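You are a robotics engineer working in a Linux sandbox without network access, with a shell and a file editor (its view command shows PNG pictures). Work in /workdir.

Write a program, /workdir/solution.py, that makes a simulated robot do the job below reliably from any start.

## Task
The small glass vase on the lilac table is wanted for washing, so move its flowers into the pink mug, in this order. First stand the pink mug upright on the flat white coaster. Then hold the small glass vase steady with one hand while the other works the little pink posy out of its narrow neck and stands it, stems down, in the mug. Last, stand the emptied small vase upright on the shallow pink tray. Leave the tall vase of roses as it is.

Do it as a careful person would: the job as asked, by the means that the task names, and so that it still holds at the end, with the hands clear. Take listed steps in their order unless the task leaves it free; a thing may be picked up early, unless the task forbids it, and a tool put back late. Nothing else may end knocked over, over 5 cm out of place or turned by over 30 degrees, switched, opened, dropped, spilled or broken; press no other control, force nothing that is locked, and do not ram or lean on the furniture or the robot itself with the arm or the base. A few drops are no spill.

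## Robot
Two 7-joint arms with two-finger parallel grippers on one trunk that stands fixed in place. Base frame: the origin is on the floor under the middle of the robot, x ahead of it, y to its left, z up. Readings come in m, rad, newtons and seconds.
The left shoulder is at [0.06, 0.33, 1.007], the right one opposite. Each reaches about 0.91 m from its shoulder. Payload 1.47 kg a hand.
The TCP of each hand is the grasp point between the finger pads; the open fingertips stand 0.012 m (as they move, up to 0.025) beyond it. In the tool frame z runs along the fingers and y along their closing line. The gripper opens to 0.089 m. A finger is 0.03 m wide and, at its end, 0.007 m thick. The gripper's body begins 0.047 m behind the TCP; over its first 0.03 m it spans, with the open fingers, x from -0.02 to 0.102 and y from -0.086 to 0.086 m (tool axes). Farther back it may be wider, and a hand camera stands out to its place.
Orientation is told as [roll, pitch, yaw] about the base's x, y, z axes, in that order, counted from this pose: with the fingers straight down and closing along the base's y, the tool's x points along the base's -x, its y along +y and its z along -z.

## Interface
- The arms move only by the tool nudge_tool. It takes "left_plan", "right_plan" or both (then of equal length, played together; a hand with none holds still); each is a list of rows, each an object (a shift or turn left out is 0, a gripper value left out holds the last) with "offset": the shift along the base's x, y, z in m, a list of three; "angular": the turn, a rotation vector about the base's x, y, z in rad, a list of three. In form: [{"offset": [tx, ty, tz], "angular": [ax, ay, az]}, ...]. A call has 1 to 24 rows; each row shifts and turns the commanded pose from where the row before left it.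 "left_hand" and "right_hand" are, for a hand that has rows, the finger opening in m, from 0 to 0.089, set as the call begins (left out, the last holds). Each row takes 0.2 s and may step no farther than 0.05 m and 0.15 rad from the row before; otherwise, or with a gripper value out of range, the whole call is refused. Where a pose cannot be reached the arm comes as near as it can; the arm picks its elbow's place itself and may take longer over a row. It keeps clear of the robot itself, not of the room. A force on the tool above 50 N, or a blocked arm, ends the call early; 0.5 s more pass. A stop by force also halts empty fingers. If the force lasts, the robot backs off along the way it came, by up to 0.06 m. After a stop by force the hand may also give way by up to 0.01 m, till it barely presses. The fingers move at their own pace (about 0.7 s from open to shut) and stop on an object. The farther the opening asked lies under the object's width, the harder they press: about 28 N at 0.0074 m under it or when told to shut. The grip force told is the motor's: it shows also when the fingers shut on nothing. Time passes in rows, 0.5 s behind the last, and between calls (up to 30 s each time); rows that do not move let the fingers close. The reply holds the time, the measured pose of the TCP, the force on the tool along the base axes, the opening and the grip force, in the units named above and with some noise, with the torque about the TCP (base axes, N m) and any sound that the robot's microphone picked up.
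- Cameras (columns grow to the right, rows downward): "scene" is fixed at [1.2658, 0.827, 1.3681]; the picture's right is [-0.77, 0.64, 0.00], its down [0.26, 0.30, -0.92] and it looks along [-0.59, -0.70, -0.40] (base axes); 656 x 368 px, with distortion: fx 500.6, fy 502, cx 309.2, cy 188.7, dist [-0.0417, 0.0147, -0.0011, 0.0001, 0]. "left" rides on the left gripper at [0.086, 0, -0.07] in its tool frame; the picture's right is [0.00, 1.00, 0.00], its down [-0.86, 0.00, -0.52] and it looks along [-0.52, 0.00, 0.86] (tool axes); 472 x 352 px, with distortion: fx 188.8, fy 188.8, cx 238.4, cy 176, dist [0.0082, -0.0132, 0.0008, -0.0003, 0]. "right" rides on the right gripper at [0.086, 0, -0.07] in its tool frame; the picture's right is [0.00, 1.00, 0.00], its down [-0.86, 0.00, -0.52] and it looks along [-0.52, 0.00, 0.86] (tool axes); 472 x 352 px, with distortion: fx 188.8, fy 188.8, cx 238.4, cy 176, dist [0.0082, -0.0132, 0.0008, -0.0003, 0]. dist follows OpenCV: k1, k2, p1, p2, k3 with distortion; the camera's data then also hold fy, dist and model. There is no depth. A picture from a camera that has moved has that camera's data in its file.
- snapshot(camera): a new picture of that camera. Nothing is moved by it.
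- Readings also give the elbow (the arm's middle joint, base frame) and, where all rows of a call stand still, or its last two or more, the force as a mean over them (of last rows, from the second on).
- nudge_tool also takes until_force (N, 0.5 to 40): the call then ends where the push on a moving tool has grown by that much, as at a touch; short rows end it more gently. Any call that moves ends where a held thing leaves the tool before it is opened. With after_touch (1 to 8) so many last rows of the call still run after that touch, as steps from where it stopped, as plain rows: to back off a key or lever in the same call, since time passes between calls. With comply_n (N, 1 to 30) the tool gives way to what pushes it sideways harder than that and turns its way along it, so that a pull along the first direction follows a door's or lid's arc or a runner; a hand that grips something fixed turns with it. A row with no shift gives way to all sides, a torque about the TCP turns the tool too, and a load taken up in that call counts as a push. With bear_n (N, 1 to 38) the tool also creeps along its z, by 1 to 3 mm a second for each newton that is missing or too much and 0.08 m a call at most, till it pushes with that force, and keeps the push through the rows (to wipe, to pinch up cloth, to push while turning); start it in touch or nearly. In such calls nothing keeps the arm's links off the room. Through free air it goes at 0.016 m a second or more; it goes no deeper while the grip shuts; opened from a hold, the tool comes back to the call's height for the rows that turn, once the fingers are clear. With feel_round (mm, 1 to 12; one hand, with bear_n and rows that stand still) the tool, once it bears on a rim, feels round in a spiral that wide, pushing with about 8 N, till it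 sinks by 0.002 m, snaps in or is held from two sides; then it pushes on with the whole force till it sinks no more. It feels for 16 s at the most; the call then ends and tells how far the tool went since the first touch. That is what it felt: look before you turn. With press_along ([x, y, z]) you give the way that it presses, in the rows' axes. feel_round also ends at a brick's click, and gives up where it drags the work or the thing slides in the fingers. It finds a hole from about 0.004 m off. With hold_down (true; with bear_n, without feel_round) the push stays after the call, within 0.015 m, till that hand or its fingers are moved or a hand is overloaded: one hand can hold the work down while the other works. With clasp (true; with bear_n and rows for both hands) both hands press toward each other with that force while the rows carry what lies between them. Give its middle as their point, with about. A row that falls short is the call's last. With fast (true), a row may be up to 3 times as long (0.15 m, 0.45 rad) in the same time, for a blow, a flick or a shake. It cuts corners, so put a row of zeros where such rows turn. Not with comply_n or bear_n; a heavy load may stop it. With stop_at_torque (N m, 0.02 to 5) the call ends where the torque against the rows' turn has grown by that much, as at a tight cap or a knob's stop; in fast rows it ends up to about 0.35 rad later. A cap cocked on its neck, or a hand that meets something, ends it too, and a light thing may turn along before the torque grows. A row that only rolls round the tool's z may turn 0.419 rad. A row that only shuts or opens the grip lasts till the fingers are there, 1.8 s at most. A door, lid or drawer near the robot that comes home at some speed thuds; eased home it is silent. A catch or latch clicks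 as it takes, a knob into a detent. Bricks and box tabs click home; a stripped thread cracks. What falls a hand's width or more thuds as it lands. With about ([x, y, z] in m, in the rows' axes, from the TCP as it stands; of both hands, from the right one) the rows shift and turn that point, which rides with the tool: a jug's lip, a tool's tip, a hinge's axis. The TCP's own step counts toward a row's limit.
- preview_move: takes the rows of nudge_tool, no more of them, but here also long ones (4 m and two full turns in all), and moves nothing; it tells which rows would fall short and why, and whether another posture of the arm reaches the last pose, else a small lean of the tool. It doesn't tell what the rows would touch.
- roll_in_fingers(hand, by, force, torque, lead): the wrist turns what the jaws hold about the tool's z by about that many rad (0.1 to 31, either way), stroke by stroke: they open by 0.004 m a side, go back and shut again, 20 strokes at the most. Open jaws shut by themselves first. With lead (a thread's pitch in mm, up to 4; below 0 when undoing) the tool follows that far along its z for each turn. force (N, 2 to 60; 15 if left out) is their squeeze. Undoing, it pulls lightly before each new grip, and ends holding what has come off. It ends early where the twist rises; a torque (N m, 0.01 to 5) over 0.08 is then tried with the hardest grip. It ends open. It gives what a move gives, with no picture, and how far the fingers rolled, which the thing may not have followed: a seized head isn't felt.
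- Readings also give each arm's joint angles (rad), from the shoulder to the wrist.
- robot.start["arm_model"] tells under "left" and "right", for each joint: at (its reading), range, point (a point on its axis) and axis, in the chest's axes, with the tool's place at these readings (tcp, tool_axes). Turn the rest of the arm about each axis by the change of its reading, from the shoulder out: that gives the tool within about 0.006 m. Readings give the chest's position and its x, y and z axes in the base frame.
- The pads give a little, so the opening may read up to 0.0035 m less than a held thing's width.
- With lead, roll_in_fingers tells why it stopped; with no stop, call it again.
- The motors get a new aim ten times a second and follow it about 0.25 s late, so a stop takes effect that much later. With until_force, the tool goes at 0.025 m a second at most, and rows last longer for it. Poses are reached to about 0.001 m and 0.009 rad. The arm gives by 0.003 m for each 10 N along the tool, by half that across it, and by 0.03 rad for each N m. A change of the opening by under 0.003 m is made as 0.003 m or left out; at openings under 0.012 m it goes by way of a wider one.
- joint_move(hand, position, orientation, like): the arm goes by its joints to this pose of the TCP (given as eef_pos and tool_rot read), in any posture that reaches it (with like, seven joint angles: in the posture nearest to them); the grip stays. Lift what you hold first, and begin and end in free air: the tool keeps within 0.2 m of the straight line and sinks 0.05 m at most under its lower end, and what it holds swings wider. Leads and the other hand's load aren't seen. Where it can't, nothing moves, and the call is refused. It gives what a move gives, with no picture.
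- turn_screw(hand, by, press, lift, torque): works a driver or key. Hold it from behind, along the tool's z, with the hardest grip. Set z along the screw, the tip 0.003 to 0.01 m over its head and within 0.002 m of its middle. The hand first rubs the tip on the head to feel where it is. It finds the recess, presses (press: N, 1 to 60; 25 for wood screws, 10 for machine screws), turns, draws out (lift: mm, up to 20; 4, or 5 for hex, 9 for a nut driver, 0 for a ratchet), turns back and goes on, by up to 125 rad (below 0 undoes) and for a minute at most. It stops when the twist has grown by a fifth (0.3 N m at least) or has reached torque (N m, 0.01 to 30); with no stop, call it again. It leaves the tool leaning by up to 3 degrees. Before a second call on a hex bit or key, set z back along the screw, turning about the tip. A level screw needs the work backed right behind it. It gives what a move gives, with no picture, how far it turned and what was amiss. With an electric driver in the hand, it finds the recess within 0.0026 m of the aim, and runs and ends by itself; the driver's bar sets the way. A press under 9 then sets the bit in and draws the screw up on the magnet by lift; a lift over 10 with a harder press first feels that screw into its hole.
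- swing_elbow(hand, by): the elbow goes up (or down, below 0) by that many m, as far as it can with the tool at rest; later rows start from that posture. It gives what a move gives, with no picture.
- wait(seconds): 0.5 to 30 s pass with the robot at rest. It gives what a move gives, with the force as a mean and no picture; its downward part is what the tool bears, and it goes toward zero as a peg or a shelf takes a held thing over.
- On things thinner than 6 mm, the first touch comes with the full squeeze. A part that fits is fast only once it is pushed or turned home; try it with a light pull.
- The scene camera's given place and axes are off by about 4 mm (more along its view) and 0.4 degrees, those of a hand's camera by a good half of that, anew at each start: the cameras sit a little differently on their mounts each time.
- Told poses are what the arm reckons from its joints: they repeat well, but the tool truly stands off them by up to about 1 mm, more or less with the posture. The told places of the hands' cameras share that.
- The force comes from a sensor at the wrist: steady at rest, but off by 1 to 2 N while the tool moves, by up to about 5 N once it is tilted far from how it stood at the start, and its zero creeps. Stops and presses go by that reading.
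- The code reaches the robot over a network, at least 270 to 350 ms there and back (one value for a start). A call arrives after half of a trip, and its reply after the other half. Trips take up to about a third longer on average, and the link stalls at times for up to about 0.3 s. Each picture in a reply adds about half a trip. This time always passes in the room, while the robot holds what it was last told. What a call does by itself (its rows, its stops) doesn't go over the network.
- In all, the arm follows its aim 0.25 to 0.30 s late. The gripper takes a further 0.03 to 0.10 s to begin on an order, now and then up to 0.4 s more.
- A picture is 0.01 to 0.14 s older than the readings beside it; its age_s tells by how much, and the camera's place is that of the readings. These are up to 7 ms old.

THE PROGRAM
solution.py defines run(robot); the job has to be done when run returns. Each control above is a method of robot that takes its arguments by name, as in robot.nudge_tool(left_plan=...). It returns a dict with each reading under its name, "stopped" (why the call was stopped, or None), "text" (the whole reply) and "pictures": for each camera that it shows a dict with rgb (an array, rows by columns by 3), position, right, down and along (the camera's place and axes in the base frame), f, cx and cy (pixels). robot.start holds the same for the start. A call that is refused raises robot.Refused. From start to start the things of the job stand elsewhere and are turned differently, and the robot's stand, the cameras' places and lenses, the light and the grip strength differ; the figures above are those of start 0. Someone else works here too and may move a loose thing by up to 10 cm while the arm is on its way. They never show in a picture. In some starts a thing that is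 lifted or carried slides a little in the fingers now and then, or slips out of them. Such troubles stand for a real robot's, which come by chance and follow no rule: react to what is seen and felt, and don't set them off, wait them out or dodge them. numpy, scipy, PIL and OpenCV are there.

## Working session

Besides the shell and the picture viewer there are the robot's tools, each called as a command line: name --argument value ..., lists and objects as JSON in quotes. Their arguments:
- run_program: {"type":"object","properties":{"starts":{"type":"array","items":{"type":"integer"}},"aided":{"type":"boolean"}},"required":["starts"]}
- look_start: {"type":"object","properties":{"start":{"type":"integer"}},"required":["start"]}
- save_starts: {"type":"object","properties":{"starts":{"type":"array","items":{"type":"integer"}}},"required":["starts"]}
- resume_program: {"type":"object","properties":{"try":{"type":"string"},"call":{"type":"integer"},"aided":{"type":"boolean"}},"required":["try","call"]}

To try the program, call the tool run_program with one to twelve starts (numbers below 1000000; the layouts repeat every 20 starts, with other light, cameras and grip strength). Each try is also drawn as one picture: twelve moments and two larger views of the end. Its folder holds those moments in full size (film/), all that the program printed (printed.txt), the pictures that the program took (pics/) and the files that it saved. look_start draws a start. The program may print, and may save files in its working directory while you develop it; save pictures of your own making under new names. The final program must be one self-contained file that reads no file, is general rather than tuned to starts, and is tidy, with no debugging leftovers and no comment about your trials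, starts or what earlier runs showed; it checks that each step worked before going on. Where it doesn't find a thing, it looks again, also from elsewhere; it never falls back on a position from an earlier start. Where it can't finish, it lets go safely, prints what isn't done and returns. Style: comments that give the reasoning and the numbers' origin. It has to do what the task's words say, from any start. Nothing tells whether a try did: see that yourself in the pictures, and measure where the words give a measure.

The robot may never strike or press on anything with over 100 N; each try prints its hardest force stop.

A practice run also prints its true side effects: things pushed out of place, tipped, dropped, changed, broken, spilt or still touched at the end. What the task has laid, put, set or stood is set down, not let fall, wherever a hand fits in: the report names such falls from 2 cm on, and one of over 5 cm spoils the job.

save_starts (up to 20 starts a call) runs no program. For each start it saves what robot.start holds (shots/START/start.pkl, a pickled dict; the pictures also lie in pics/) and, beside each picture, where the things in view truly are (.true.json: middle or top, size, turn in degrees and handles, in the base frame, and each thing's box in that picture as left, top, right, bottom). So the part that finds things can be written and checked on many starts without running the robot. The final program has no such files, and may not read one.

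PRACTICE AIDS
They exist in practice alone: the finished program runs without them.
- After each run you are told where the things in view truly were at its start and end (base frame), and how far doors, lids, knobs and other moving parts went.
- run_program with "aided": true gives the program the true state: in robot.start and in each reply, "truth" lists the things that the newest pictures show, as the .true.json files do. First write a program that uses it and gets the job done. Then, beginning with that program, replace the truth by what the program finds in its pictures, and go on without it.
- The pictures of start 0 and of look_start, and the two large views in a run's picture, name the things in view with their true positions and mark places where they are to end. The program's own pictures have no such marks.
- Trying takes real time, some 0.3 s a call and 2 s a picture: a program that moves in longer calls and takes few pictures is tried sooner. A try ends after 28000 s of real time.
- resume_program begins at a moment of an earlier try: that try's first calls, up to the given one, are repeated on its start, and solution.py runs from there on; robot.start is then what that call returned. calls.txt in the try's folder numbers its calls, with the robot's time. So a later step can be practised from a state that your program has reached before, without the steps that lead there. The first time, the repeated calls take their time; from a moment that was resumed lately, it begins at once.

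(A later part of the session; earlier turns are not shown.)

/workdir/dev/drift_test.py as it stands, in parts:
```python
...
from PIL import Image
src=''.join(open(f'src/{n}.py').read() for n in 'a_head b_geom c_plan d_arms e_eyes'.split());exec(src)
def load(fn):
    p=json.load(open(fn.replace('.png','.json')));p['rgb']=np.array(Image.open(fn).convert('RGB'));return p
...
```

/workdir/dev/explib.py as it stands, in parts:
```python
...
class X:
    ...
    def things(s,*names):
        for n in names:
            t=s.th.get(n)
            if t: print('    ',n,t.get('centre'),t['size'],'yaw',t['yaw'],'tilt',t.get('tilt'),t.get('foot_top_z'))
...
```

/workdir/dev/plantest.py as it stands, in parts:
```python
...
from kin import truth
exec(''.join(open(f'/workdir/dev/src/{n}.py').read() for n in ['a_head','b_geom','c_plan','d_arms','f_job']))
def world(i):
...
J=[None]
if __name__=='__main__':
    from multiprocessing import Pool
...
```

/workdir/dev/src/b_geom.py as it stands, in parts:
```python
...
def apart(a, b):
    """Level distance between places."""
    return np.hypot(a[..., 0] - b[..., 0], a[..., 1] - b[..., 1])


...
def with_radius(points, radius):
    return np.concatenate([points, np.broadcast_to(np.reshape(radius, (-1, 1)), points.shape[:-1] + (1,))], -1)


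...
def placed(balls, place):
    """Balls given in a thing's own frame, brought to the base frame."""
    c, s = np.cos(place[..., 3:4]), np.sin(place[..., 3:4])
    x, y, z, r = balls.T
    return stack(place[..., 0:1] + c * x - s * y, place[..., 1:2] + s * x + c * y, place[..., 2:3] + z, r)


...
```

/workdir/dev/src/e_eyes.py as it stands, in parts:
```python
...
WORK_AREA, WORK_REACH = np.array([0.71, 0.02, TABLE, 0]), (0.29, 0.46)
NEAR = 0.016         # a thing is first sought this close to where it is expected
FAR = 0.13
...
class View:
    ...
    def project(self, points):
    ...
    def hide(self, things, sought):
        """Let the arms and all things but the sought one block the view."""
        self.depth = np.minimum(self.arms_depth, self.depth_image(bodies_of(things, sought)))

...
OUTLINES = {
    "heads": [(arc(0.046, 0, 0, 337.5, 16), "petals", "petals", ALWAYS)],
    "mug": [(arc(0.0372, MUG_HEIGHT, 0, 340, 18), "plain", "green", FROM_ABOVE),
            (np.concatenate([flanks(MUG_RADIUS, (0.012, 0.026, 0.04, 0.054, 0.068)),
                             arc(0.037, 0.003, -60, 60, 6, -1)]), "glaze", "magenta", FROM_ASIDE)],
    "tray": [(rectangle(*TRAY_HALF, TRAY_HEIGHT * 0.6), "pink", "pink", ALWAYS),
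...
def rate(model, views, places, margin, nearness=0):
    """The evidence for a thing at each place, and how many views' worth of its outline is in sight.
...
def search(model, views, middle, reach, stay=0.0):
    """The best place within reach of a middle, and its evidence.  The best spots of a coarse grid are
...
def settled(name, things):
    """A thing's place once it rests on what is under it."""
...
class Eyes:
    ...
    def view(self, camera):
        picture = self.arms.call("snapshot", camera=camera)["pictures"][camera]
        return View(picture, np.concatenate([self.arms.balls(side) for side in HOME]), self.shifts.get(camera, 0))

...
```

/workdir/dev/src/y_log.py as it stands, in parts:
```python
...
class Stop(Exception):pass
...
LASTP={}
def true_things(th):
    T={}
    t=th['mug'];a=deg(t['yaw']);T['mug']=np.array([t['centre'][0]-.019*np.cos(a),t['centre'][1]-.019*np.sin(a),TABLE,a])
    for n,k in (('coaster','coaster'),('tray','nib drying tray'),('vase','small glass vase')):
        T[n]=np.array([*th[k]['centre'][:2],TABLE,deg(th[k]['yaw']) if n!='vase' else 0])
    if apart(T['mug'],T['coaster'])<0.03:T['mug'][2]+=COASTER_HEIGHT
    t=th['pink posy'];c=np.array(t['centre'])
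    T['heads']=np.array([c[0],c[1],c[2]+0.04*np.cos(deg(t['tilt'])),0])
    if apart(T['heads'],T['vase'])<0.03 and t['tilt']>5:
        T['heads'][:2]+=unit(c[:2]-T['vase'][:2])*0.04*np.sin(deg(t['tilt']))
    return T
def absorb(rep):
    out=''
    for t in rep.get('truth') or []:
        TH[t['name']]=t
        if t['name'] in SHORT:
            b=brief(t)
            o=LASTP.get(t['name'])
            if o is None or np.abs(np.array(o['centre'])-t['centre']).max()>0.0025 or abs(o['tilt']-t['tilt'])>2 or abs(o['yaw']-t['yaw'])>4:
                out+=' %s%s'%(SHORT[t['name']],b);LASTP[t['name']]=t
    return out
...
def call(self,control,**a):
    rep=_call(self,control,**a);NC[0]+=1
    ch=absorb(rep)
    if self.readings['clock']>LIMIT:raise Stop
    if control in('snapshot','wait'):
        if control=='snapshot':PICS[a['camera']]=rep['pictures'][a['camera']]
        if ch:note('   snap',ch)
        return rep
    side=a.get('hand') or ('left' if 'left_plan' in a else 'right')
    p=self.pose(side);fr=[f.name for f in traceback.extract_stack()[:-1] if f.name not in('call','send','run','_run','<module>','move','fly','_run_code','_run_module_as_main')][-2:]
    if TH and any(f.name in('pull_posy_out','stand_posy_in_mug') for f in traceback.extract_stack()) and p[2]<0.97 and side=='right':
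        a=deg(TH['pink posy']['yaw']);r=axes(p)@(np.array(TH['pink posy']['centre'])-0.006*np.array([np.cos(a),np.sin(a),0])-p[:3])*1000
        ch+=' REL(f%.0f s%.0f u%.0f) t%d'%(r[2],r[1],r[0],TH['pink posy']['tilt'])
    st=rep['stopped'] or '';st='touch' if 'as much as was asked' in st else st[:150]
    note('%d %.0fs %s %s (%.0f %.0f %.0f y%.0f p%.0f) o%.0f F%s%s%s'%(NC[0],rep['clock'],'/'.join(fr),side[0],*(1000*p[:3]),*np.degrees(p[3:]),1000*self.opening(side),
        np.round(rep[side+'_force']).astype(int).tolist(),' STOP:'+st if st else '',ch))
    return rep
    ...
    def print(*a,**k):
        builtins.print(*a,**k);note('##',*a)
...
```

View /workdir/runs/036_start90/film.png

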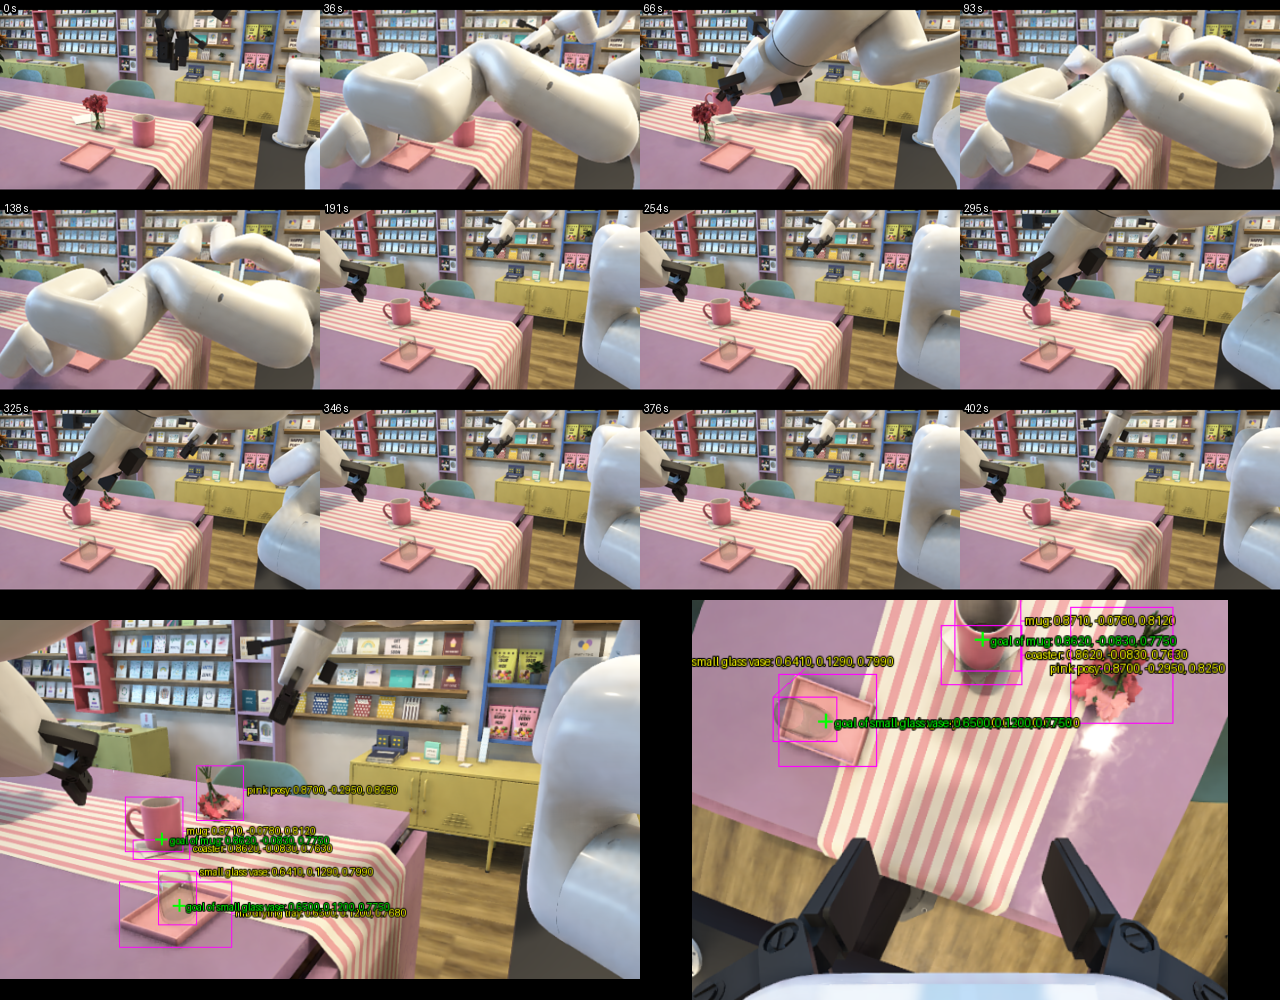

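```bash
cd /workdir/dev; ls; cat > showlook.py <<'E'
import sys,pickle,numpy as np,cv2,re
src=''.join(open(f'/workdir/dev/src/{n}.py').read() for n in 'a_head b_geom c_plan d_arms e_eyes'.split())
exec(src)
ylog=open('/workdir/dev/src/y_log.py').read()
exec(ylog[ylog.index('def true_things'):ylog.index('def absorb')])
class FakeArms(Arms):
    def __init__(s,L):s.L=L;s.readings=L['readings']
    def call(s,c,camera):return {'pictures':{camera:s.L['pics'][camera]}}
def eyes_of(L):
    e=Eyes(FakeArms(L));e.shifts=dict(L['shifts']);e.note={};return e
def draw(L,scale=1.3):
    e=eyes_of(L);ims=[]
    T=true_things(L['truth']) if len(L['truth'])>=5 else {}
    for c in('scene','left','right'):
        v=e.view(c);im=cv2.resize(v.picture['rgb'][...,::-1].copy(),None,fx=scale,fy=scale)
        for things,col in((T,(0,255,0)),(L['got'],(0,0,255))):
            for n,p in things.items():
                for pts,_,con,_ in OUTLINES[n][:1]:
                    u,w,d=v.project(placed(with_radius(pts[:,:3],0),p)[...,:3])
                    for a,b,z in zip(u,w,d):
                        if z>0.02:cv2.circle(im,(int(a*scale),int(b*scale)),1,col,-1)
        ims.append(im)
    h=max(i.shape[0] for i in ims)
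    return np.hstack([np.pad(i,((0,h-i.shape[0]),(0,0),(0,0))) for i in ims])
if __name__=='__main__':
    Ls=pickle.load(open(f'/workdir/runs/{sys.argv[1]}/looks.pkl','rb'))
    cv2.imwrite('/workdir/dev/v.png',np.vstack([draw(Ls[int(i)],1.15) for i in sys.argv[2:]]))
E
python showlook.py 036_start90 11 12 17
```

```text
build.py
cam.py
carve.py
col.py
creep.py
data.py
dbg.py
drift.py
drift_test.py
e1.py
e2.py
e3.py
e4.py
e5.py
e6.py
e7.py
e8.py
e9.py
ed.py
explib.py
grid.py
grid2.py
key.sh
kin.py
mont.py
palign.py
pdbg.py
pkey.py
plantest.py
posy.npy
pshow.py
ptest.py
ptrack.py
reach.py
rel.py
src
src_bak1
src_bak2
src_bak3
x_exp_030.py
x_exp_031.py
x_exp_032.py
```

View /workdir/dev/v.png

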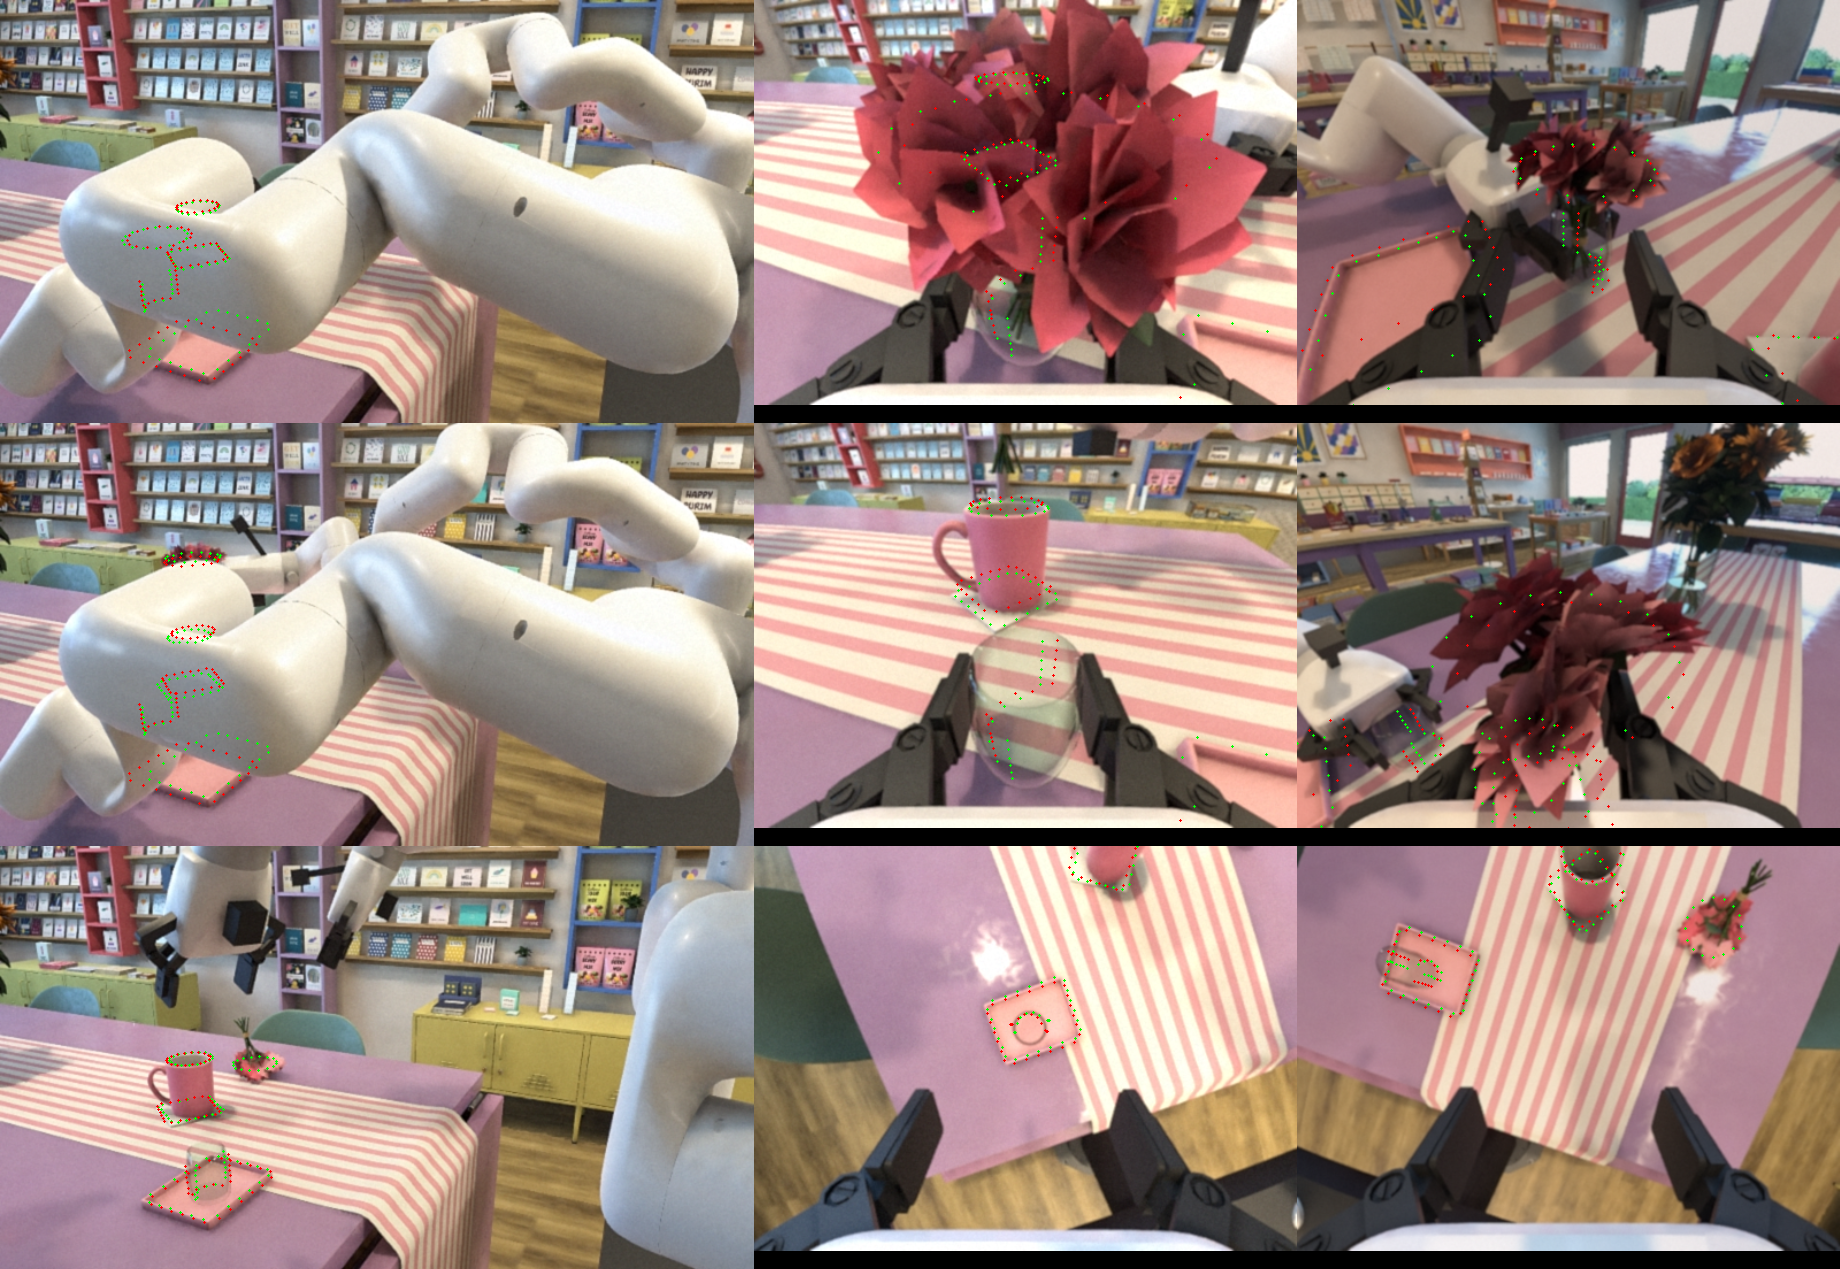

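```bash
cd /workdir/dev; export OMP_NUM_THREADS=1 OPENBLAS_NUM_THREADS=1; cat > mugtest.py <<'E'
import glob,sys,pickle
exec(open('showlook.py').read().split("if __name__")[0])
S=[]
for f in sorted(glob.glob('/workdir/runs/0[23][0-9]_*/looks.pkl')):
    try:Ls=pickle.load(open(f,'rb'))
    except Exception as e:continue
    for i,L in enumerate(Ls):
        if isinstance(L,dict) and 'heads' in L.get('in_hand',()) and len(L.get('truth',{}))>=5 and 'stacked' in L and 'mug' in L['expected']:
            L['id']=f.split('/')[-2].replace('_start','_')+':%d'%i;S.append(L)
print(len(S));pickle.dump(S,open('posylooks.pkl','wb'))
E
python mugtest.py; cat > mugtest2.py <<'E'
exec(open('showlook.py').read().split("if __name__")[0])
S=pickle.load(open('posylooks.pkl','rb'))
for L in S:
    e=eyes_of(L);views=[e.view(c) for c in('scene','left','right')]
    ex=L['expected'];things={n:p if n in L['in_hand'] else settled(n,ex) for n,p in ex.items()}
    for v in views:v.hide(things,'mug')
    T=true_things(L['truth'])['mug'];T[2]=things['mug'][2]
    out='%s exp %3.0f got %3.0f |'%(L['id'],1000*apart(ex['mug'],T),1000*apart(L['got'].get('mug',T+1),T))
    for reach,stay in((0.016,.06),(0.05,.03),(0.05,.015),(0.05,.004)):
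        p,ev=search('mug',views,things['mug'],reach,stay);out+=' %3.0f(%.2f)'%(1000*apart(p,T),ev)
    out+=' | sight '+' '.join('%.2f/%.2f'%tuple(x[0] for x in rate('mug',[v],T[None],0.005)) for v in views)
    print(out)
E
python mugtest2.py
```

```text
58
028_45:9 exp   4 got   2 |   2(1.04)   2(1.04)   2(1.04)   2(1.03) | sight 0.71/1.00 0.30/0.44 0.00/0.00
028_45:10 exp   2 got   2 |   2(1.17)   2(1.18)   3(1.19)   3(1.19) | sight 0.63/1.00 0.45/0.47 0.00/0.00
028_47:9 exp   1 got   2 |   2(0.49)   2(0.50)   2(0.50)   2(0.50) | sight 0.10/0.24 0.42/0.44 0.00/0.00
028_47:10 exp   2 got   2 |   2(0.95)   2(0.95)   2(0.95)   2(0.95) | sight 0.53/0.99 0.45/0.47 0.00/0.00
028_48:18 exp   3 got   5 |   5(1.07)   5(1.07)   5(1.08)   5(1.08) | sight 0.61/1.00 0.23/0.41 0.00/0.00
028_48:19 exp   3 got   5 |   5(1.08)   5(1.09)   5(1.09)   5(1.09) | sight 0.54/0.79 0.36/0.47 0.00/0.00
028_54:13 exp   2 got   7 |   7(0.43)   7(0.44)  10(0.49)  11(0.50) | sight 0.29/0.44 0.07/0.47 0.00/0.00
028_54:14 exp   7 got   5 |   5(1.15)   5(1.15)   5(1.15)   5(1.15) | sight 0.65/0.96 0.27/0.47 0.00/0.00
029_41:9 exp   3 got   4 |   4(1.12)   4(1.13)   4(1.13)   4(1.14) | sight 0.81/1.00 0.43/0.44 0.00/0.00
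029_41:10 exp   4 got   4 |   4(1.09)   4(1.10)   4(1.10)   4(1.11) | sight 0.79/1.00 0.43/0.47 0.00/0.00
029_44:13 exp  17 got   4 |   4(0.77)   4(0.83)   4(0.87)   3(0.90) | sight 0.51/0.93 0.17/0.42 0.00/0.00
029_44:14 exp  12 got   3 |   3(1.00)   2(1.05)   2(1.07)   2(1.08) | sight 0.57/0.92 0.36/0.40 0.00/0.00
029_46:16 exp   1 got   2 |   2(0.79)   2(0.80)   2(0.80)   2(0.81) | sight 0.64/1.00 0.11/0.47 0.00/0.00
029_46:17 exp   5 got   3 |   3(1.09)   3(1.12)   3(1.12)   3(1.13) | sight 0.68/1.00 0.47/0.47 0.00/0.00
029_50:13 exp  26 got   5 |   5(0.90)   5(0.97)   5(1.01)   5(1.04) | sight 0.44/1.00 0.10/0.47 0.00/0.00
029_50:14 exp  10 got   7 |   7(1.13)   7(1.16)   7(1.17)   7(1.18) | sight 0.28/1.00 0.14/0.47 0.00/0.00
029_51:13 exp  34 got   8 |  29(0.37)   5(0.60)   5(0.64)   5(0.67) | sight 0.63/1.00 0.19/0.47 0.00/0.00
029_51:14 exp  23 got   8 |   8(1.01)   6(1.02)   5(0.98)   5(0.95) | sight 0.29/1.00 0.44/0.47 0.00/0.00
029_52:16 exp   8 got   8 |   8(-0.01)   9(-0.01)  10(-0.00)  54(0.02) | sight 0.00/0.00 0.00/0.00 0.00/0.00
029_52:17 exp   6 got   3 |   3(0.85)   2(0.86)   2(0.86)   2(0.87) | sight 0.84/1.00 0.00/0.00 0.00/0.00
029_55:17 exp   1 got   5 |   5(1.49)   4(1.51)   4(1.52)   4(1.53) | sight 0.77/1.00 0.38/0.47 0.29/0.38
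029_55:18 exp   5 got   6 |   6(1.05)   5(1.06)   5(1.07)   5(1.08) | sight 0.69/1.00 0.45/0.47 0.00/0.00
029_56:16 exp   5 got   5 |   5(0.43)   5(0.44)   6(0.45)   7(0.46) | sight 0.00/0.00 0.26/0.47 0.00/0.00
029_56:17 exp   5 got   5 |   5(0.44)   5(0.44)   6(0.45)   6(0.45) | sight 0.00/0.00 0.32/0.47 0.00/0.00
029_60:14 exp   6 got   4 |   4(0.11)   3(0.12)   2(0.13)  32(0.16) | sight 0.13/0.21 0.00/0.00 0.00/0.00
029_60:15 exp   4 got   4 |   4(0.13)   3(0.13)   3(0.13)  36(0.17) | sight 0.14/0.21 0.00/0.00 0.00/0.00
029_63:9 exp   9 got   3 |   3(0.66)   4(0.78)   7(0.83)   7(0.83) | sight 0.42/0.90 0.21/0.45 0.05/0.15
029_63:10 exp   3 got  12 |  12(0.97)  12(0.99)   9(0.92)  10(0.94) | sight 0.44/0.81 0.23/0.45 0.00/0.00
033_64:13 exp  22 got   3 |   3(0.89)   1(1.18)   1(1.21)   1(1.24) | sight 0.74/1.00 0.44/0.47 0.04/0.09
033_64:14 exp  12 got   3 |   3(0.76)   3(0.82)   3(0.86)   3(0.89) | sight 0.61/0.71 0.45/0.47 0.00/0.00
033_66:13 exp  12 got   3 |   3(1.05)   3(1.07)   3(1.08)   3(1.09) | sight 0.87/1.00 0.27/0.45 0.00/0.00
033_66:14 exp   6 got   3 |   3(1.23)   3(1.24)   3(1.25)   3(1.25) | sight 0.81/1.00 0.39/0.42 0.00/0.00
033_70:17 exp  11 got   4 |   4(0.68)   4(0.72)   3(0.73)   2(0.74) | sight 0.56/0.75 0.20/0.49 0.00/0.00
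033_70:18 exp  11 got   4 |   4(0.97)   4(0.99)   4(1.00)   4(1.01) | sight 0.57/0.72 0.40/0.44 0.00/0.00
033_71:15 exp   7 got   6 |   6(1.34)   5(1.35)   5(1.35)   5(1.36) | sight 0.74/1.00 0.30/0.47 0.00/0.00
033_71:16 exp   6 got   5 |   5(1.33)   5(1.33)   5(1.33)   5(1.33) | sight 0.75/1.00 0.35/0.47 0.00/0.00
033_73:31 exp   4 got   3 |   3(1.10)   3(1.11)   3(1.11)   3(1.11) | sight 0.73/1.00 0.34/0.44 0.00/0.00
033_73:32 exp   4 got   3 |   3(1.24)   3(1.24)   3(1.24)   3(1.25) | sight 0.73/1.00 0.47/0.47 0.00/0.00
033_75:16 exp  14 got   6 |   6(1.11)   6(1.14)   6(1.16)   6(1.17) | sight 0.57/1.00 0.45/0.47 0.00/0.00
033_75:17 exp  12 got   2 |   2(1.19)   1(1.19)   3(1.27)   3(1.29) | sight 0.67/1.00 0.46/0.47 0.00/0.00
033_77:14 exp  21 got   3 |   3(1.22)   4(1.29)   4(1.33)   4(1.35) | sight 0.88/1.00 0.42/0.47 0.00/0.00
033_77:15 exp   5 got   2 |   2(0.99)   2(1.02)   2(1.03)   2(1.04) | sight 0.92/1.00 0.08/0.15 0.00/0.00
033_78:14 exp   7 got   4 |   4(0.89)   3(0.91)   3(0.91)   3(0.92) | sight 0.51/1.00 0.18/0.47 0.00/0.00
033_78:15 exp   4 got   6 |   6(0.87)   6(0.87)   6(0.87)   6(0.87) | sight 0.43/0.79 0.47/0.47 0.00/0.00
033_83:11 exp   3 got   1 |   1(1.18)   1(1.20)   1(1.20)   1(1.21) | sight 0.75/1.00 0.36/0.48 0.01/0.21
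033_83:12 exp   1 got   2 |   2(1.14)   2(1.14)   2(1.13)   2(1.12) | sight 0.76/1.00 0.37/0.48 0.00/0.00
035_82:12 exp   4 got   4 |   4(1.03)   4(1.05)   5(1.05)   5(1.06) | sight 0.53/1.00 0.45/0.47 0.00/0.00
035_84:12 exp  11 got   3 |   3(1.32)   3(1.34)   3(1.36)   3(1.37) | sight 0.83/0.95 0.45/0.47 0.00/0.00
035_86:12 exp   2 got   1 |   1(1.22)   1(1.23)   2(1.23)   2(1.22) | sight 0.84/0.96 0.44/0.47 0.00/0.00
035_89:12 exp   8 got   1 |   1(0.77)   1(0.80)   2(0.82)   2(0.83) | sight 0.34/0.60 0.47/0.47 0.00/0.00
036_80:16 exp   3 got   3 |   3(0.29)   4(0.31)   4(0.32)   4(0.33) | sight 0.27/0.79 0.00/0.00 0.00/0.00
036_90:12 exp  41 got  26 |  26(0.21)   4(0.32)   4(0.38)   4(0.42) | sight 0.00/0.02 0.37/0.44 0.00/0.00
036_91:12 exp   2 got   2 |   2(1.16)   2(1.16)   2(1.16)   2(1.16) | sight 0.69/0.79 0.44/0.47 0.00/0.00
036_93:8 exp   2 got   2 |   2(1.31)   2(1.32)   2(1.32)   2(1.33) | sight 0.86/1.00 0.44/0.47 0.00/0.00
036_94:20 exp   3 got   3 |   3(1.06)   3(1.07)   3(1.07)   3(1.07) | sight 0.55/0.77 0.43/0.47 0.00/0.00
036_95:16 exp   1 got   3 |   3(1.29)   3(1.30)   4(1.31)   4(1.32) | sight 0.78/0.98 0.47/0.47 0.00/0.00
036_97:12 exp   2 got   3 |   3(1.10)   4(1.10)   4(1.10)   4(1.10) | sight 0.71/1.00 0.46/0.47 0.00/0.00
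036_99:12 exp  10 got   2 |   2(0.81)   2(0.84)   2(0.85)   2(0.86) | sight 0.53/0.76 0.38/0.47 0.00/0.00
```

```bash
cd /workdir/dev; export OMP_NUM_THREADS=1 OPENBLAS_NUM_THREADS=1; python showlook.py 036_start97 3 11 13; grep -n "^look" /workdir/runs/036_start97/log.txt | cut -c1-120; sed -n '/look 5 /,/look 12 /p' /workdir/runs/036_start94/log.txt | cut -c1-220
```

```text
4:look 0  h 0,11 m 1,-1 v 0,2 t 4,2 c 1,1
6:look 1  h 0,0 m 0,-1 v 1,1 t -2,-6 c 1,-0
8:look 2  h 2,10 m -2,-1 v 0,1 t -2,-5 c 1,-1
12:look 3  h 6,5 m -0,-0 v* -1,0 tray MISSING c 1,-0
18:look 4  h 3,2 m 0,-0 v 3,1 t -4,2 c 2,0
20:look 5  h 3,17 m -1,-0 v 1,-0 t -4,2 c 2,0
22:look 6  h -3,13 m -1,1 v -0,0 t -4,2 c 2,1
27:look 7  h -0,16 m* 1,2 v -0,1 t -4,2 c 2,-1
32:look 8  h 3,17 m* 1,0 v 1,3 t -4,2 c 2,-1
34:look 9  h 3,4 m* 1,1 v 1,4 t -3,2 c 1,-1
36:look 10  h -0,15 m* 2,1 v 4,-0 t -5,0 c 2,-2
44:look 11  h 2,9 m 1,-1 v* 2,-2 tray MISSING c 1,-3
49:look 12  h* 5,-1 m 3,-1 v* 2,-2 t -0,2 c 3,-3
57:look 13  h 43,-7 BAD m 4,-1 v* 2,-3 tray MISSING c 4,-3
59:look 14  h 44,-6 BAD m 3,-1 v* 2,-1 t -0,2 c 3,-3
64:look 15  h 34,-7 BAD m 5,0 v 4,2 t -1,2 c 5,-2
look 5  h 6,9 m 3,2 v 2,2 t -2,-0 c 6,1
36 62s take/approach l (746 134 830 y-87 p14) o88 F[0, 0, 0]
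look 6  h -0,17 m 3,3 v 2,4 t -2,-0 c 5,2
40 67s transfer/take l (752 56 806 y-87 p14) o88 F[0, 0, 1]
41 69s take/fingers l (752 56 806 y-87 p14) o55 F[0, 0, 1] vase[753 40 795] y-89 t0
42 72s deliver/carry l (759 137 820 y-85 p14) o55 F[0, 0, -1] vase[760 121 809] y-88 t0 posy[760 115 849] y-89 t0
look 7  h -6,15 m 4,3 v* -0,4 t -2,-0 c 5,2
46 77s set_down/lower_until_touch l (760 137 806 y-85 p14) o55 F[0, 0, 1] STOP:touch vase[761 121 795] y-88 t0 posy[761 114 835] y-89 t0
47 78s let_go/fingers l (759 137 806 y-85 p14) o89 F[0, 0, 0]
48 81s leave/let_go l (753 216 831 y-85 p14) o89 F[0, 0, 1]
49 85s leave/go_home l (430 271 1040 y-32 p36) o89 F[-1, 0, 0]
look 8  h -2,13 m 3,1 v 2,2 t -2,0 c 5,1
54 89s take/approach r (493 -66 960 y53 p55) o89 F[0, 0, 0]
look 9  h 2,13 m 4,0 v 2,0 t -2,0 c 7,0
58 92s take/approach r (492 -69 911 y53 p55) o89 F[0, 0, 0]
look 10  h 2,14 m 4,-0 v 2,1 t -2,-1 c 8,0
62 96s transfer/take r (509 -48 874 y53 p55) o89 F[0, 0, 0]
63 99s take/straddle r (522 -30 842 y53 p55) o89 F[0, 0, 0]
64 101s take/fingers r (522 -30 842 y53 p55) o78 F[0, 0, 0] mug[539 -18 808] y31 t0
65 105s deliver/carry r (806 -72 880 y59 p55) o78 F[0, 0, -3] mug[821 -59 846] y36 t0
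look 11  h 7,14 m* 2,1 v 2,2 t -1,0 c 7,1
69 108s set_down/carry r (799 -78 880 y60 p55) o78 F[1, 0, -3] mug[814 -66 846] y37 t1
70 111s set_down/lower_until_touch r (800 -78 846 y59 p55) o78 F[1, 1, -1] STOP:touch mug[815 -66 813] y36 t0
71 113s steady_mug/fingers r (799 -78 846 y59 p55) o89 F[0, 0, 0]
72 114s steady_mug/fingers r (799 -79 848 y59 p55) o78 F[1, 0, 2]
look 12  h 7,14 m* 0,-0 v 2,5 t -1,0 c 6,1
```

View /workdir/dev/v.png

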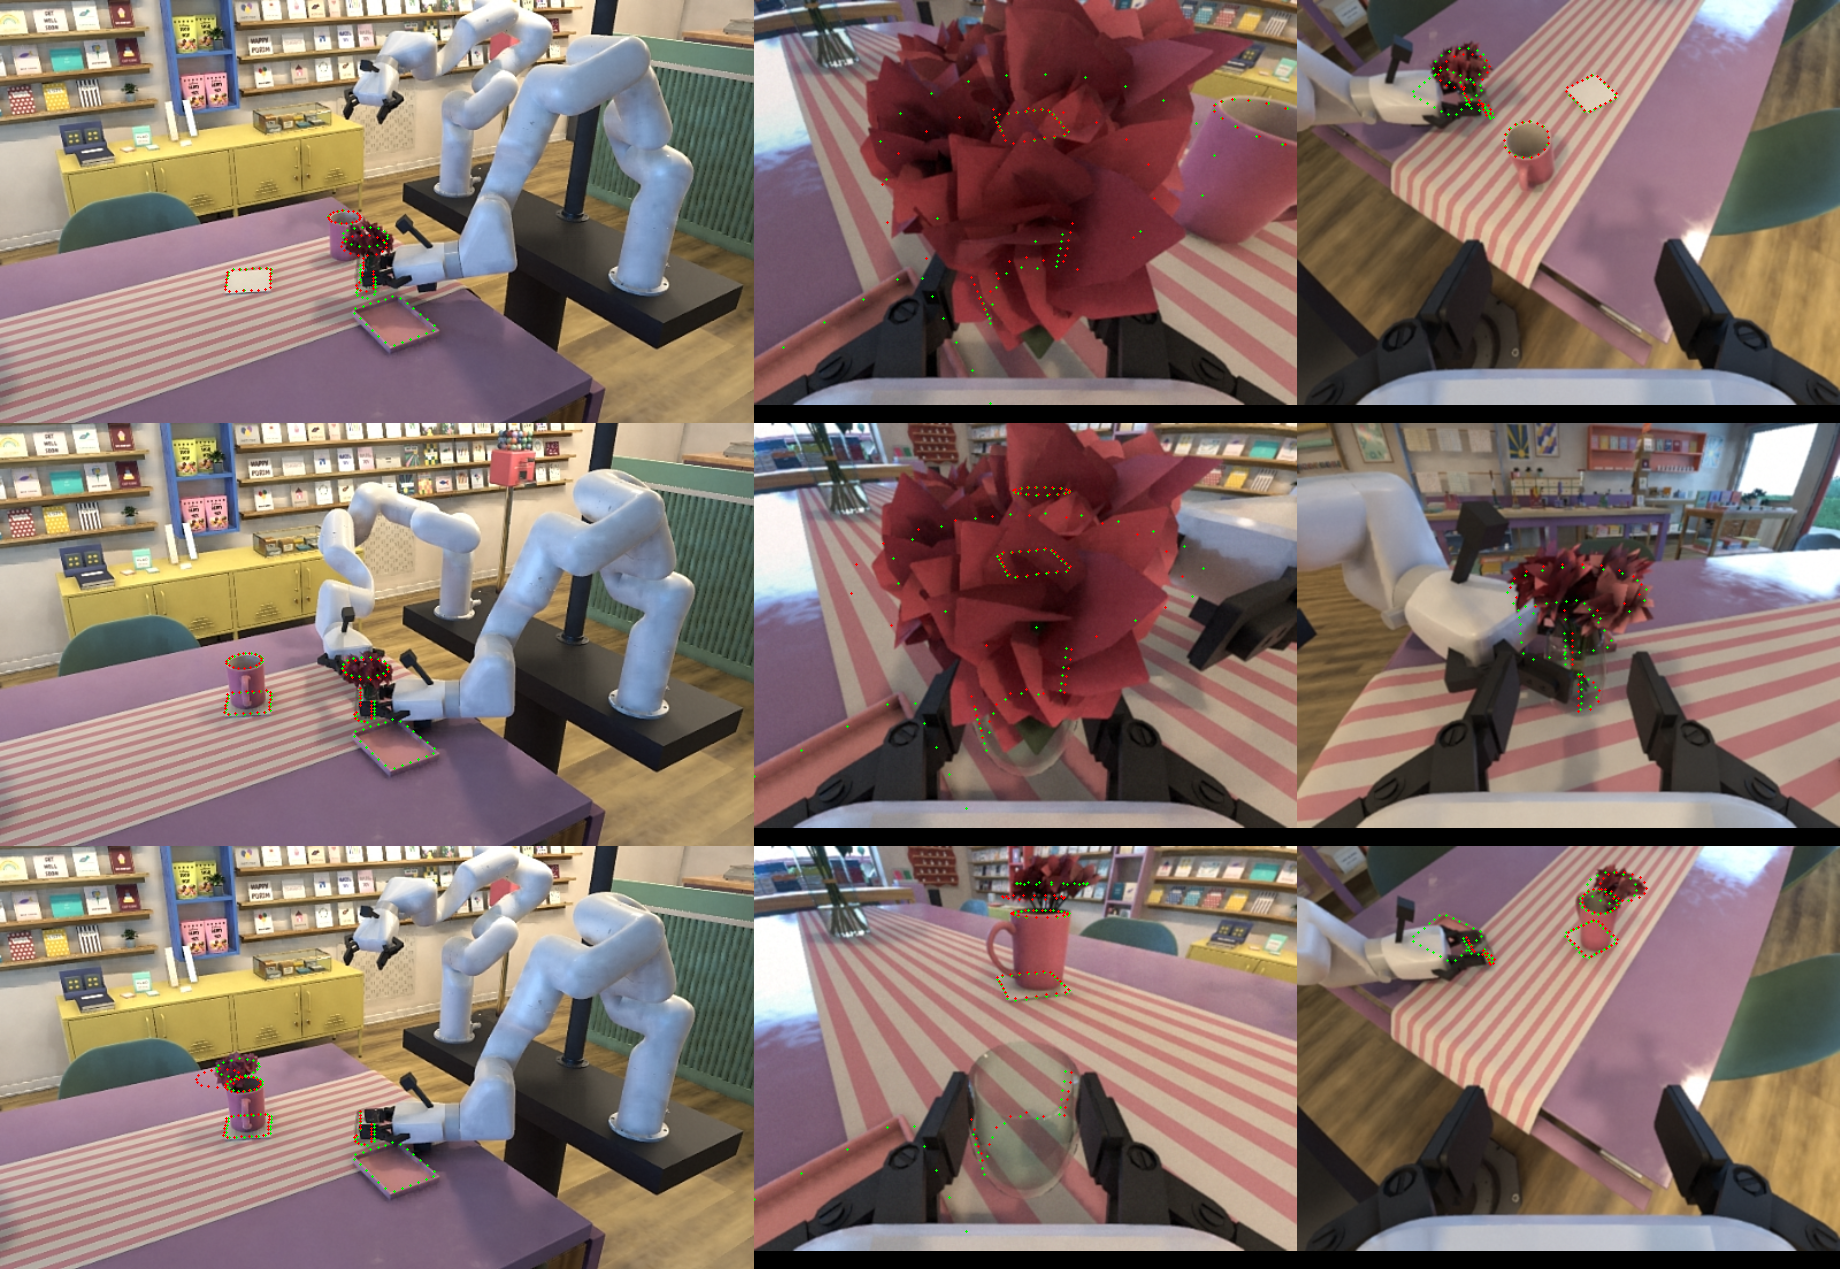

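```bash
cd /workdir/dev; sed -n '/look 12 /,/look 21 /p' /workdir/runs/036_start94/log.txt | cut -c1-260; head -20 /workdir/runs/036_start94/log.txt | cut -c1-200; grep -n "blocked" -B2 -A2 /workdir/runs/036_start94/calls.txt | cut -c1-300 | head; sed -n '/steady_mug/,$p' /workdir/runs/036_start80/log.txt | cut -c1-230 | sed -n '14,70p'
```

```text
look 12  h 7,14 m* 0,-0 v 2,5 t -1,0 c 6,1
78 119s take/approach l (747 217 994 y-81 p7) o89 F[0, 0, 1]
look 13  h 5,6 m* 1,-0 v 1,6 t -1,2 c 6,0
82 123s take/approach l (747 217 832 y-80 p7) o89 F[0, -1, 1]
look 14  h 9,24 m* 1,-0 v 2,5 t -1,0 c 5,0
86 128s move_posy/take l (761 137 805 y-80 p7) o89 F[-1, 0, 1]
87 131s take/fingers l (761 137 805 y-80 p7) o56 F[0, 0, 0]
88 132s move_posy/lower_until_touch l (762 137 805 y-80 p7) o56 F[0, -1, 1] STOP:touch vase[764 121 795] y-86 t0 posy[764 114 835] y-87 t0
89 134s let_go/fingers r (799 -78 847 y59 p54) o88 F[0, 0, 0] coa[805 -71 763] y103 t0
90 137s move_posy/let_go r (773 -121 916 y59 p55) o88 F[0, 0, 0] mug[820 -69 812] y33 t0 coa[808 -72 763] y102 t0
91 140s pull_posy_out/approach r (714 62 1000 y52 p0) o62 F[1, 0, 0]
92 142s pull_posy_out/approach r (713 64 844 y52 p-0) o62 F[1, 0, 0] REL(f75 s4 u-9) t0
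look 15  h -1,13 m 0,1 v* -1,4 t -4,11 c 5,1
96 146s move_posy/pull_posy_out r (741 96 842 y51 p-0) o62 F[1, 0, 0] STOP:stopped in row 8 (right hand): the arm was blocked; the commanded pose is now the measured one posy[770 118 837] y-85 t5 REL(f40 s5 u-5) t5
## Starting over: the right hand did not get where it was sent (stopped in row 8 (right hand): the arm was blocked; the commanded pose is now the measured one).
97 148s let_go/fingers r (742 95 842 y51 p-0) o88 F[1, 0, 0] posy[770 108 835] y-68 t1
98 150s leave/let_go r (698 43 843 y51 p-0) o88 F[1, 0, 0] STOP:stopped in row 10 (right hand): the arm was blocked (forearm on something outside); the commanded pose is now the measured one
99 152s let_go/fingers l (761 137 805 y-80 p7) o89 F[0, 0, 0]
100 155s leave/let_go l (748 216 830 y-80 p7) o89 F[0, -1, 1]
101 159s leave/go_home l (430 270 1040 y-32 p36) o89 F[0, 0, 0]
102 163s survey/go_home r (430 -270 1040 y32 p36) o88 F[0, 0, 0]
103 170s survey/go_home r (430 -270 1040 y32 p36) o88 F[0, 0, 0]
look 16  h -7,11 m 9,0 v 4,-1 t -2,5 c 13,-0
109 175s take/approach l (745 209 992 y-75 p7) o89 F[0, -1, 0]
look 17  h 3,12 m 5,-2 v 3,-1 t -2,4 c 10,-2
113 179s take/approach l (745 209 832 y-76 p7) o89 F[0, 0, 0]
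look 18  h -4,18 m 12,5 v 3,0 t -1,2 c 16,4 BAD
117 184s move_posy/take l (764 133 806 y-76 p7) o89 F[-1, 0, 0]
118 186s take/fingers l (764 133 806 y-76 p7) o57 F[-1, 0, 1] vase[767 121 795] y-84 t0
119 188s move_posy/lower_until_touch l (765 133 805 y-76 p7) o57 F[0, -1, 0] STOP:touch posy[773 107 836] y-62 t4
120 192s pull_posy_out/approach r (723 54 1000 y56 p0) o62 F[1, 0, 0] posy[770 110 835] y-62 t1
121 194s pull_posy_out/approach r (724 54 843 y57 p0) o62 F[1, 0, 0] REL(f75 s3 u-8) t1
look 19  h -2,14 m 3,1 v* -1,1 t -4,11 c 7,1
125 199s move_posy/pull_posy_out r (776 133 846 y56 p0) o62 F[1, 0, 0] posy[784 132 840] y-19 t23 REL(f2 s1 u-6) t23
126 201s pull_posy_out/fingers r (776 133 846 y56 p0) o25 F[0, 0, 0] posy[788 135 853] y-20 t22 REL(f7 s3 u7) t22
127 206s pull_posy_out/carry r (767 114 925 y57 p0) o18 F[1, 0, 0] posy[778 120 932] y-25 t4 REL(f10 s-0 u7) t4
128 210s stand_posy_in_mug/carry r (801 -84 956 y48 p-0) o18 F[1, 0, 0] posy[812 -80 963] y-34 t4 REL(f9 s-0 u7) t4
look 20  h* -6,2 m 3,1 v* -1,1 t -4,11 c 7,0
132 214s stand_posy_in_mug/carry r (795 -94 877 y47 p-0) o18 F[1, 0, 0] posy[806 -90 884] y-35 t4 REL(f10 s-0 u7) t4
133 216s stand_posy_in_mug/fingers r (795 -94 877 y47 p-0) o56 F[1, 0, 0] posy[804 -81 869] y-22 t12 REL(f13 s-7 u-8) t12
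134 217s stand_posy_in_mug/fingers r (795 -94 877 y47 p-0) o89 F[1, 0, 0] posy[812 -89 844] y-42 t6 REL(f15 s4 u-33) t6
135 219s stand_posy_in_mug/straddle r (794 -94 849 y48 p-0) o89 F[1, 0, 0] posy[810 -86 842] y-43 t4 REL(f16 s1 u-7) t4
136 222s leave/let_go r (730 -164 849 y48 p-0) o89 F[1, 0, 0] REL(f111 s1 u-7) t4
137 226s leave/go_home r (430 -270 1040 y32 p36) o89 F[0, 0, 0]
look 21  h -6,6 m 4,1 v* -1,1 t -4,11 c 8,-0
start  mug[508 -40 808] y-129 t0 coa[802 -70 763] y104 t0 vase[750 40 795] y-90 t0 posy[750 34 835] y-90 t0 tray[650 220 768] y-90 t1
1 2s survey/go_home l (430 270 1040 y-32 p36) o89 F[0, -1, 0]
2 6s survey/go_home r (430 -270 1039 y32 p36) o89 F[0, 0, 0]
look 0  h 11,2 m 0,-1 v 0,2 t -6,2 c 6,2
7 14s take/approach l (552 15 960 y-128 p55) o89 F[0, 0, 0]
look 1  h 8,4 m 2,-1 v 1,-0 t -5,1 c 6,0
11 18s take/approach l (553 15 911 y-128 p55) o89 F[0, 0, 0]
look 2  h 8,1 m 0,-2 v 1,-0 t -4,0 c 6,-0
15 21s transfer/take l (536 -7 874 y-128 p55) o89 F[0, 0, 0]
16 24s take/straddle l (522 -25 843 y-128 p55) o89 F[0, 0, 0]
17 26s take/fingers l (522 -25 843 y-128 p55) o78 F[0, 0, 0]
18 32s deliver/carry l (517 -28 879 y33 p55) o78 F[0, 0, -3] mug[536 -18 845] y31 t1
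look 3  h 8,4 m* 1,1 v 1,3 t -3,0 c 5,-0
22 37s set_down/lower_until_touch l (518 -28 843 y32 p55) o78 F[0, 0, -2] STOP:touch mug[536 -17 809] y31 t0
23 39s let_go/fingers l (517 -28 842 y32 p55) o88 F[0, 0, 0]
24 41s leave/let_go l (476 -55 912 y32 p55) o88 F[0, 0, 0]
25 45s leave/go_home l (430 271 1040 y-32 p36) o88 F[0, 0, 0]
26 50s leave/go_home l (430 270 1039 y-32 p36) o88 F[0, 0, 0]
look 4  h 9,3 m 3,1 v 1,2 t -2,0 c 5,1
32 57s take/approach l (746 133 990 y-87 p14) o88 F[0, 0, 0]
70 112s leave/let_go l (760 2 831 y-57 p14) o89 F[3, 3, -1]
71 115s leave/go_home l (430 269 1040 y-32 p36) o89 F[2, 2, -1]
72 117s leave/go_home l (430 270 1040 y-32 p36) o89 F[2, 2, -1]
look 12  h 3,10 m* 1,2 v 3,3 t 0,-2 c 3,2
78 123s take/approach l (762 2 995 y-57 p7) o89 F[3, 4, -1]
look 13  h 7,6 m* 2,3 v 3,2 t -1,-2 c 3,2
82 128s take/approach l (763 1 830 y-57 p7) o89 F[3, 4, -1]
look 14  h 2,13 m* 2,3 v 3,1 t -2,-2 c 3,2
86 133s move_posy/take l (805 -68 806 y-57 p7) o89 F[3, 4, -1]
87 135s take/fingers l (805 -68 806 y-57 p7) o57 F[3, 4, -1]
88 137s move_posy/lower_until_touch l (805 -68 806 y-57 p7) o57 F[3, 4, 0] STOP:touch
89 139s let_go/fingers r (601 -149 847 y69 p55) o89 F[0, 0, 0]
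90 142s move_posy/let_go r (583 -194 916 y69 p55) o89 F[0, 0, 0] mug[616 -139 812] y34 t0 coa[604 -140 763] y-126 t0
91 145s pull_posy_out/approach r (776 -146 1001 y63 p0) o62 F[0, 0, 0]
92 147s pull_posy_out/approach r (775 -146 843 y63 p-0) o62 F[0, 0, 0] mug[619 -141 812] y30 t0 REL(f76 s-1 u-8) t0
look 15  h 10,8 m 2,-1 14° v* 2,-0 t -1,-2 c 11,-5
96 152s move_posy/pull_posy_out r (819 -64 845 y63 p0) o62 F[0, 0, 0] mug[623 -144 813] y24 t0 posy[809 -67 839] y-149 t20 REL(f-2 s-4 u-6) t20
97 155s pull_posy_out/fingers r (818 -64 845 y63 p0) o33 F[0, 0, 0] posy[814 -65 846] y-150 t23 REL(f3 s-0 u1) t23
98 160s pull_posy_out/carry r (813 -84 924 y63 p0) o32 F[0, 0, -1] posy[810 -80 923] y-146 t4 REL(f7 s-2 u-1) t4
99 163s stand_posy_in_mug/carry r (599 -157 956 y47 p0) o32 F[0, 0, 0] mug[626 -147 812] y19 t0 posy[597 -152 955] y-161 t4 REL(f7 s-2 u-1) t4
look 16  h* 8,1 m 2,-2 24° BAD v* 2,-0 t -2,-2 c 16,-9 BAD
103 168s stand_posy_in_mug/carry r (598 -171 877 y47 p0) o32 F[0, 0, 0] posy[597 -166 875] y-162 t4 REL(f8 s-1 u-2) t4
104 169s stand_posy_in_mug/fingers r (598 -172 877 y47 p0) o55 F[0, 0, 0] posy[605 -167 867] y-165 t7 REL(f13 s5 u-10) t7
105 171s stand_posy_in_mug/fingers r (598 -171 877 y47 p0) o89 F[0, 0, 0] posy[614 -177 875] y-178 t6 REL(f11 s20 u-2) t6
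106 173s stand_posy_in_mug/straddle r (598 -172 849 y47 p0) o89 F[0, -1, 0] posy[612 -176 852] y-175 t5 REL(f11 s17 u3) t5
107 177s leave/let_go r (534 -242 849 y47 p0) o89 F[0, -1, 0] REL(f106 s15 u3) t4
108 180s leave/go_home r (430 -269 1038 y31 p36) o89 F[0, 0, 0]
109 184s leave/go_home r (430 -270 1040 y32 p36) o89 F[0, 0, 0]
look 17  h 17,14 m 9,1 25° BAD v* 2,-0 t -2,-2 c 23,-5 BAD
114 192s deliver/carry l (688 173 842 y-28 p7) o57 F[3, 2, -2] vase[697 167 831] y-90 t1
look 18  h 18,15 m 8,1 25° BAD v* 2,1 t -2,-2 c 23,-6 BAD
118 197s set_down/lower_until_touch l (689 174 810 y-28 p7) o57 F[3, 2, 0] STOP:touch vase[697 167 799] y-90 t0
119 199s let_go/fingers l (689 174 810 y-28 p7) o89 F[3, 2, -1]
120 202s leave/let_go l (618 211 835 y-28 p7) o89 F[3, 2, -1]
121 205s leave/go_home l (430 269 1039 y-32 p36) o89 F[3, 1, -1]
look 19  h 18,16 m 7,-2 25° BAD v 4,-1 t -2,-2 c 21,-8 BAD
## Done: the posy stands in the mug on the coaster, and the vase on the tray.
END coaster drift 5 mug-coa 15 posy tilt 3 posy-mug 22 vase-tray 4 vase tilt 1
```

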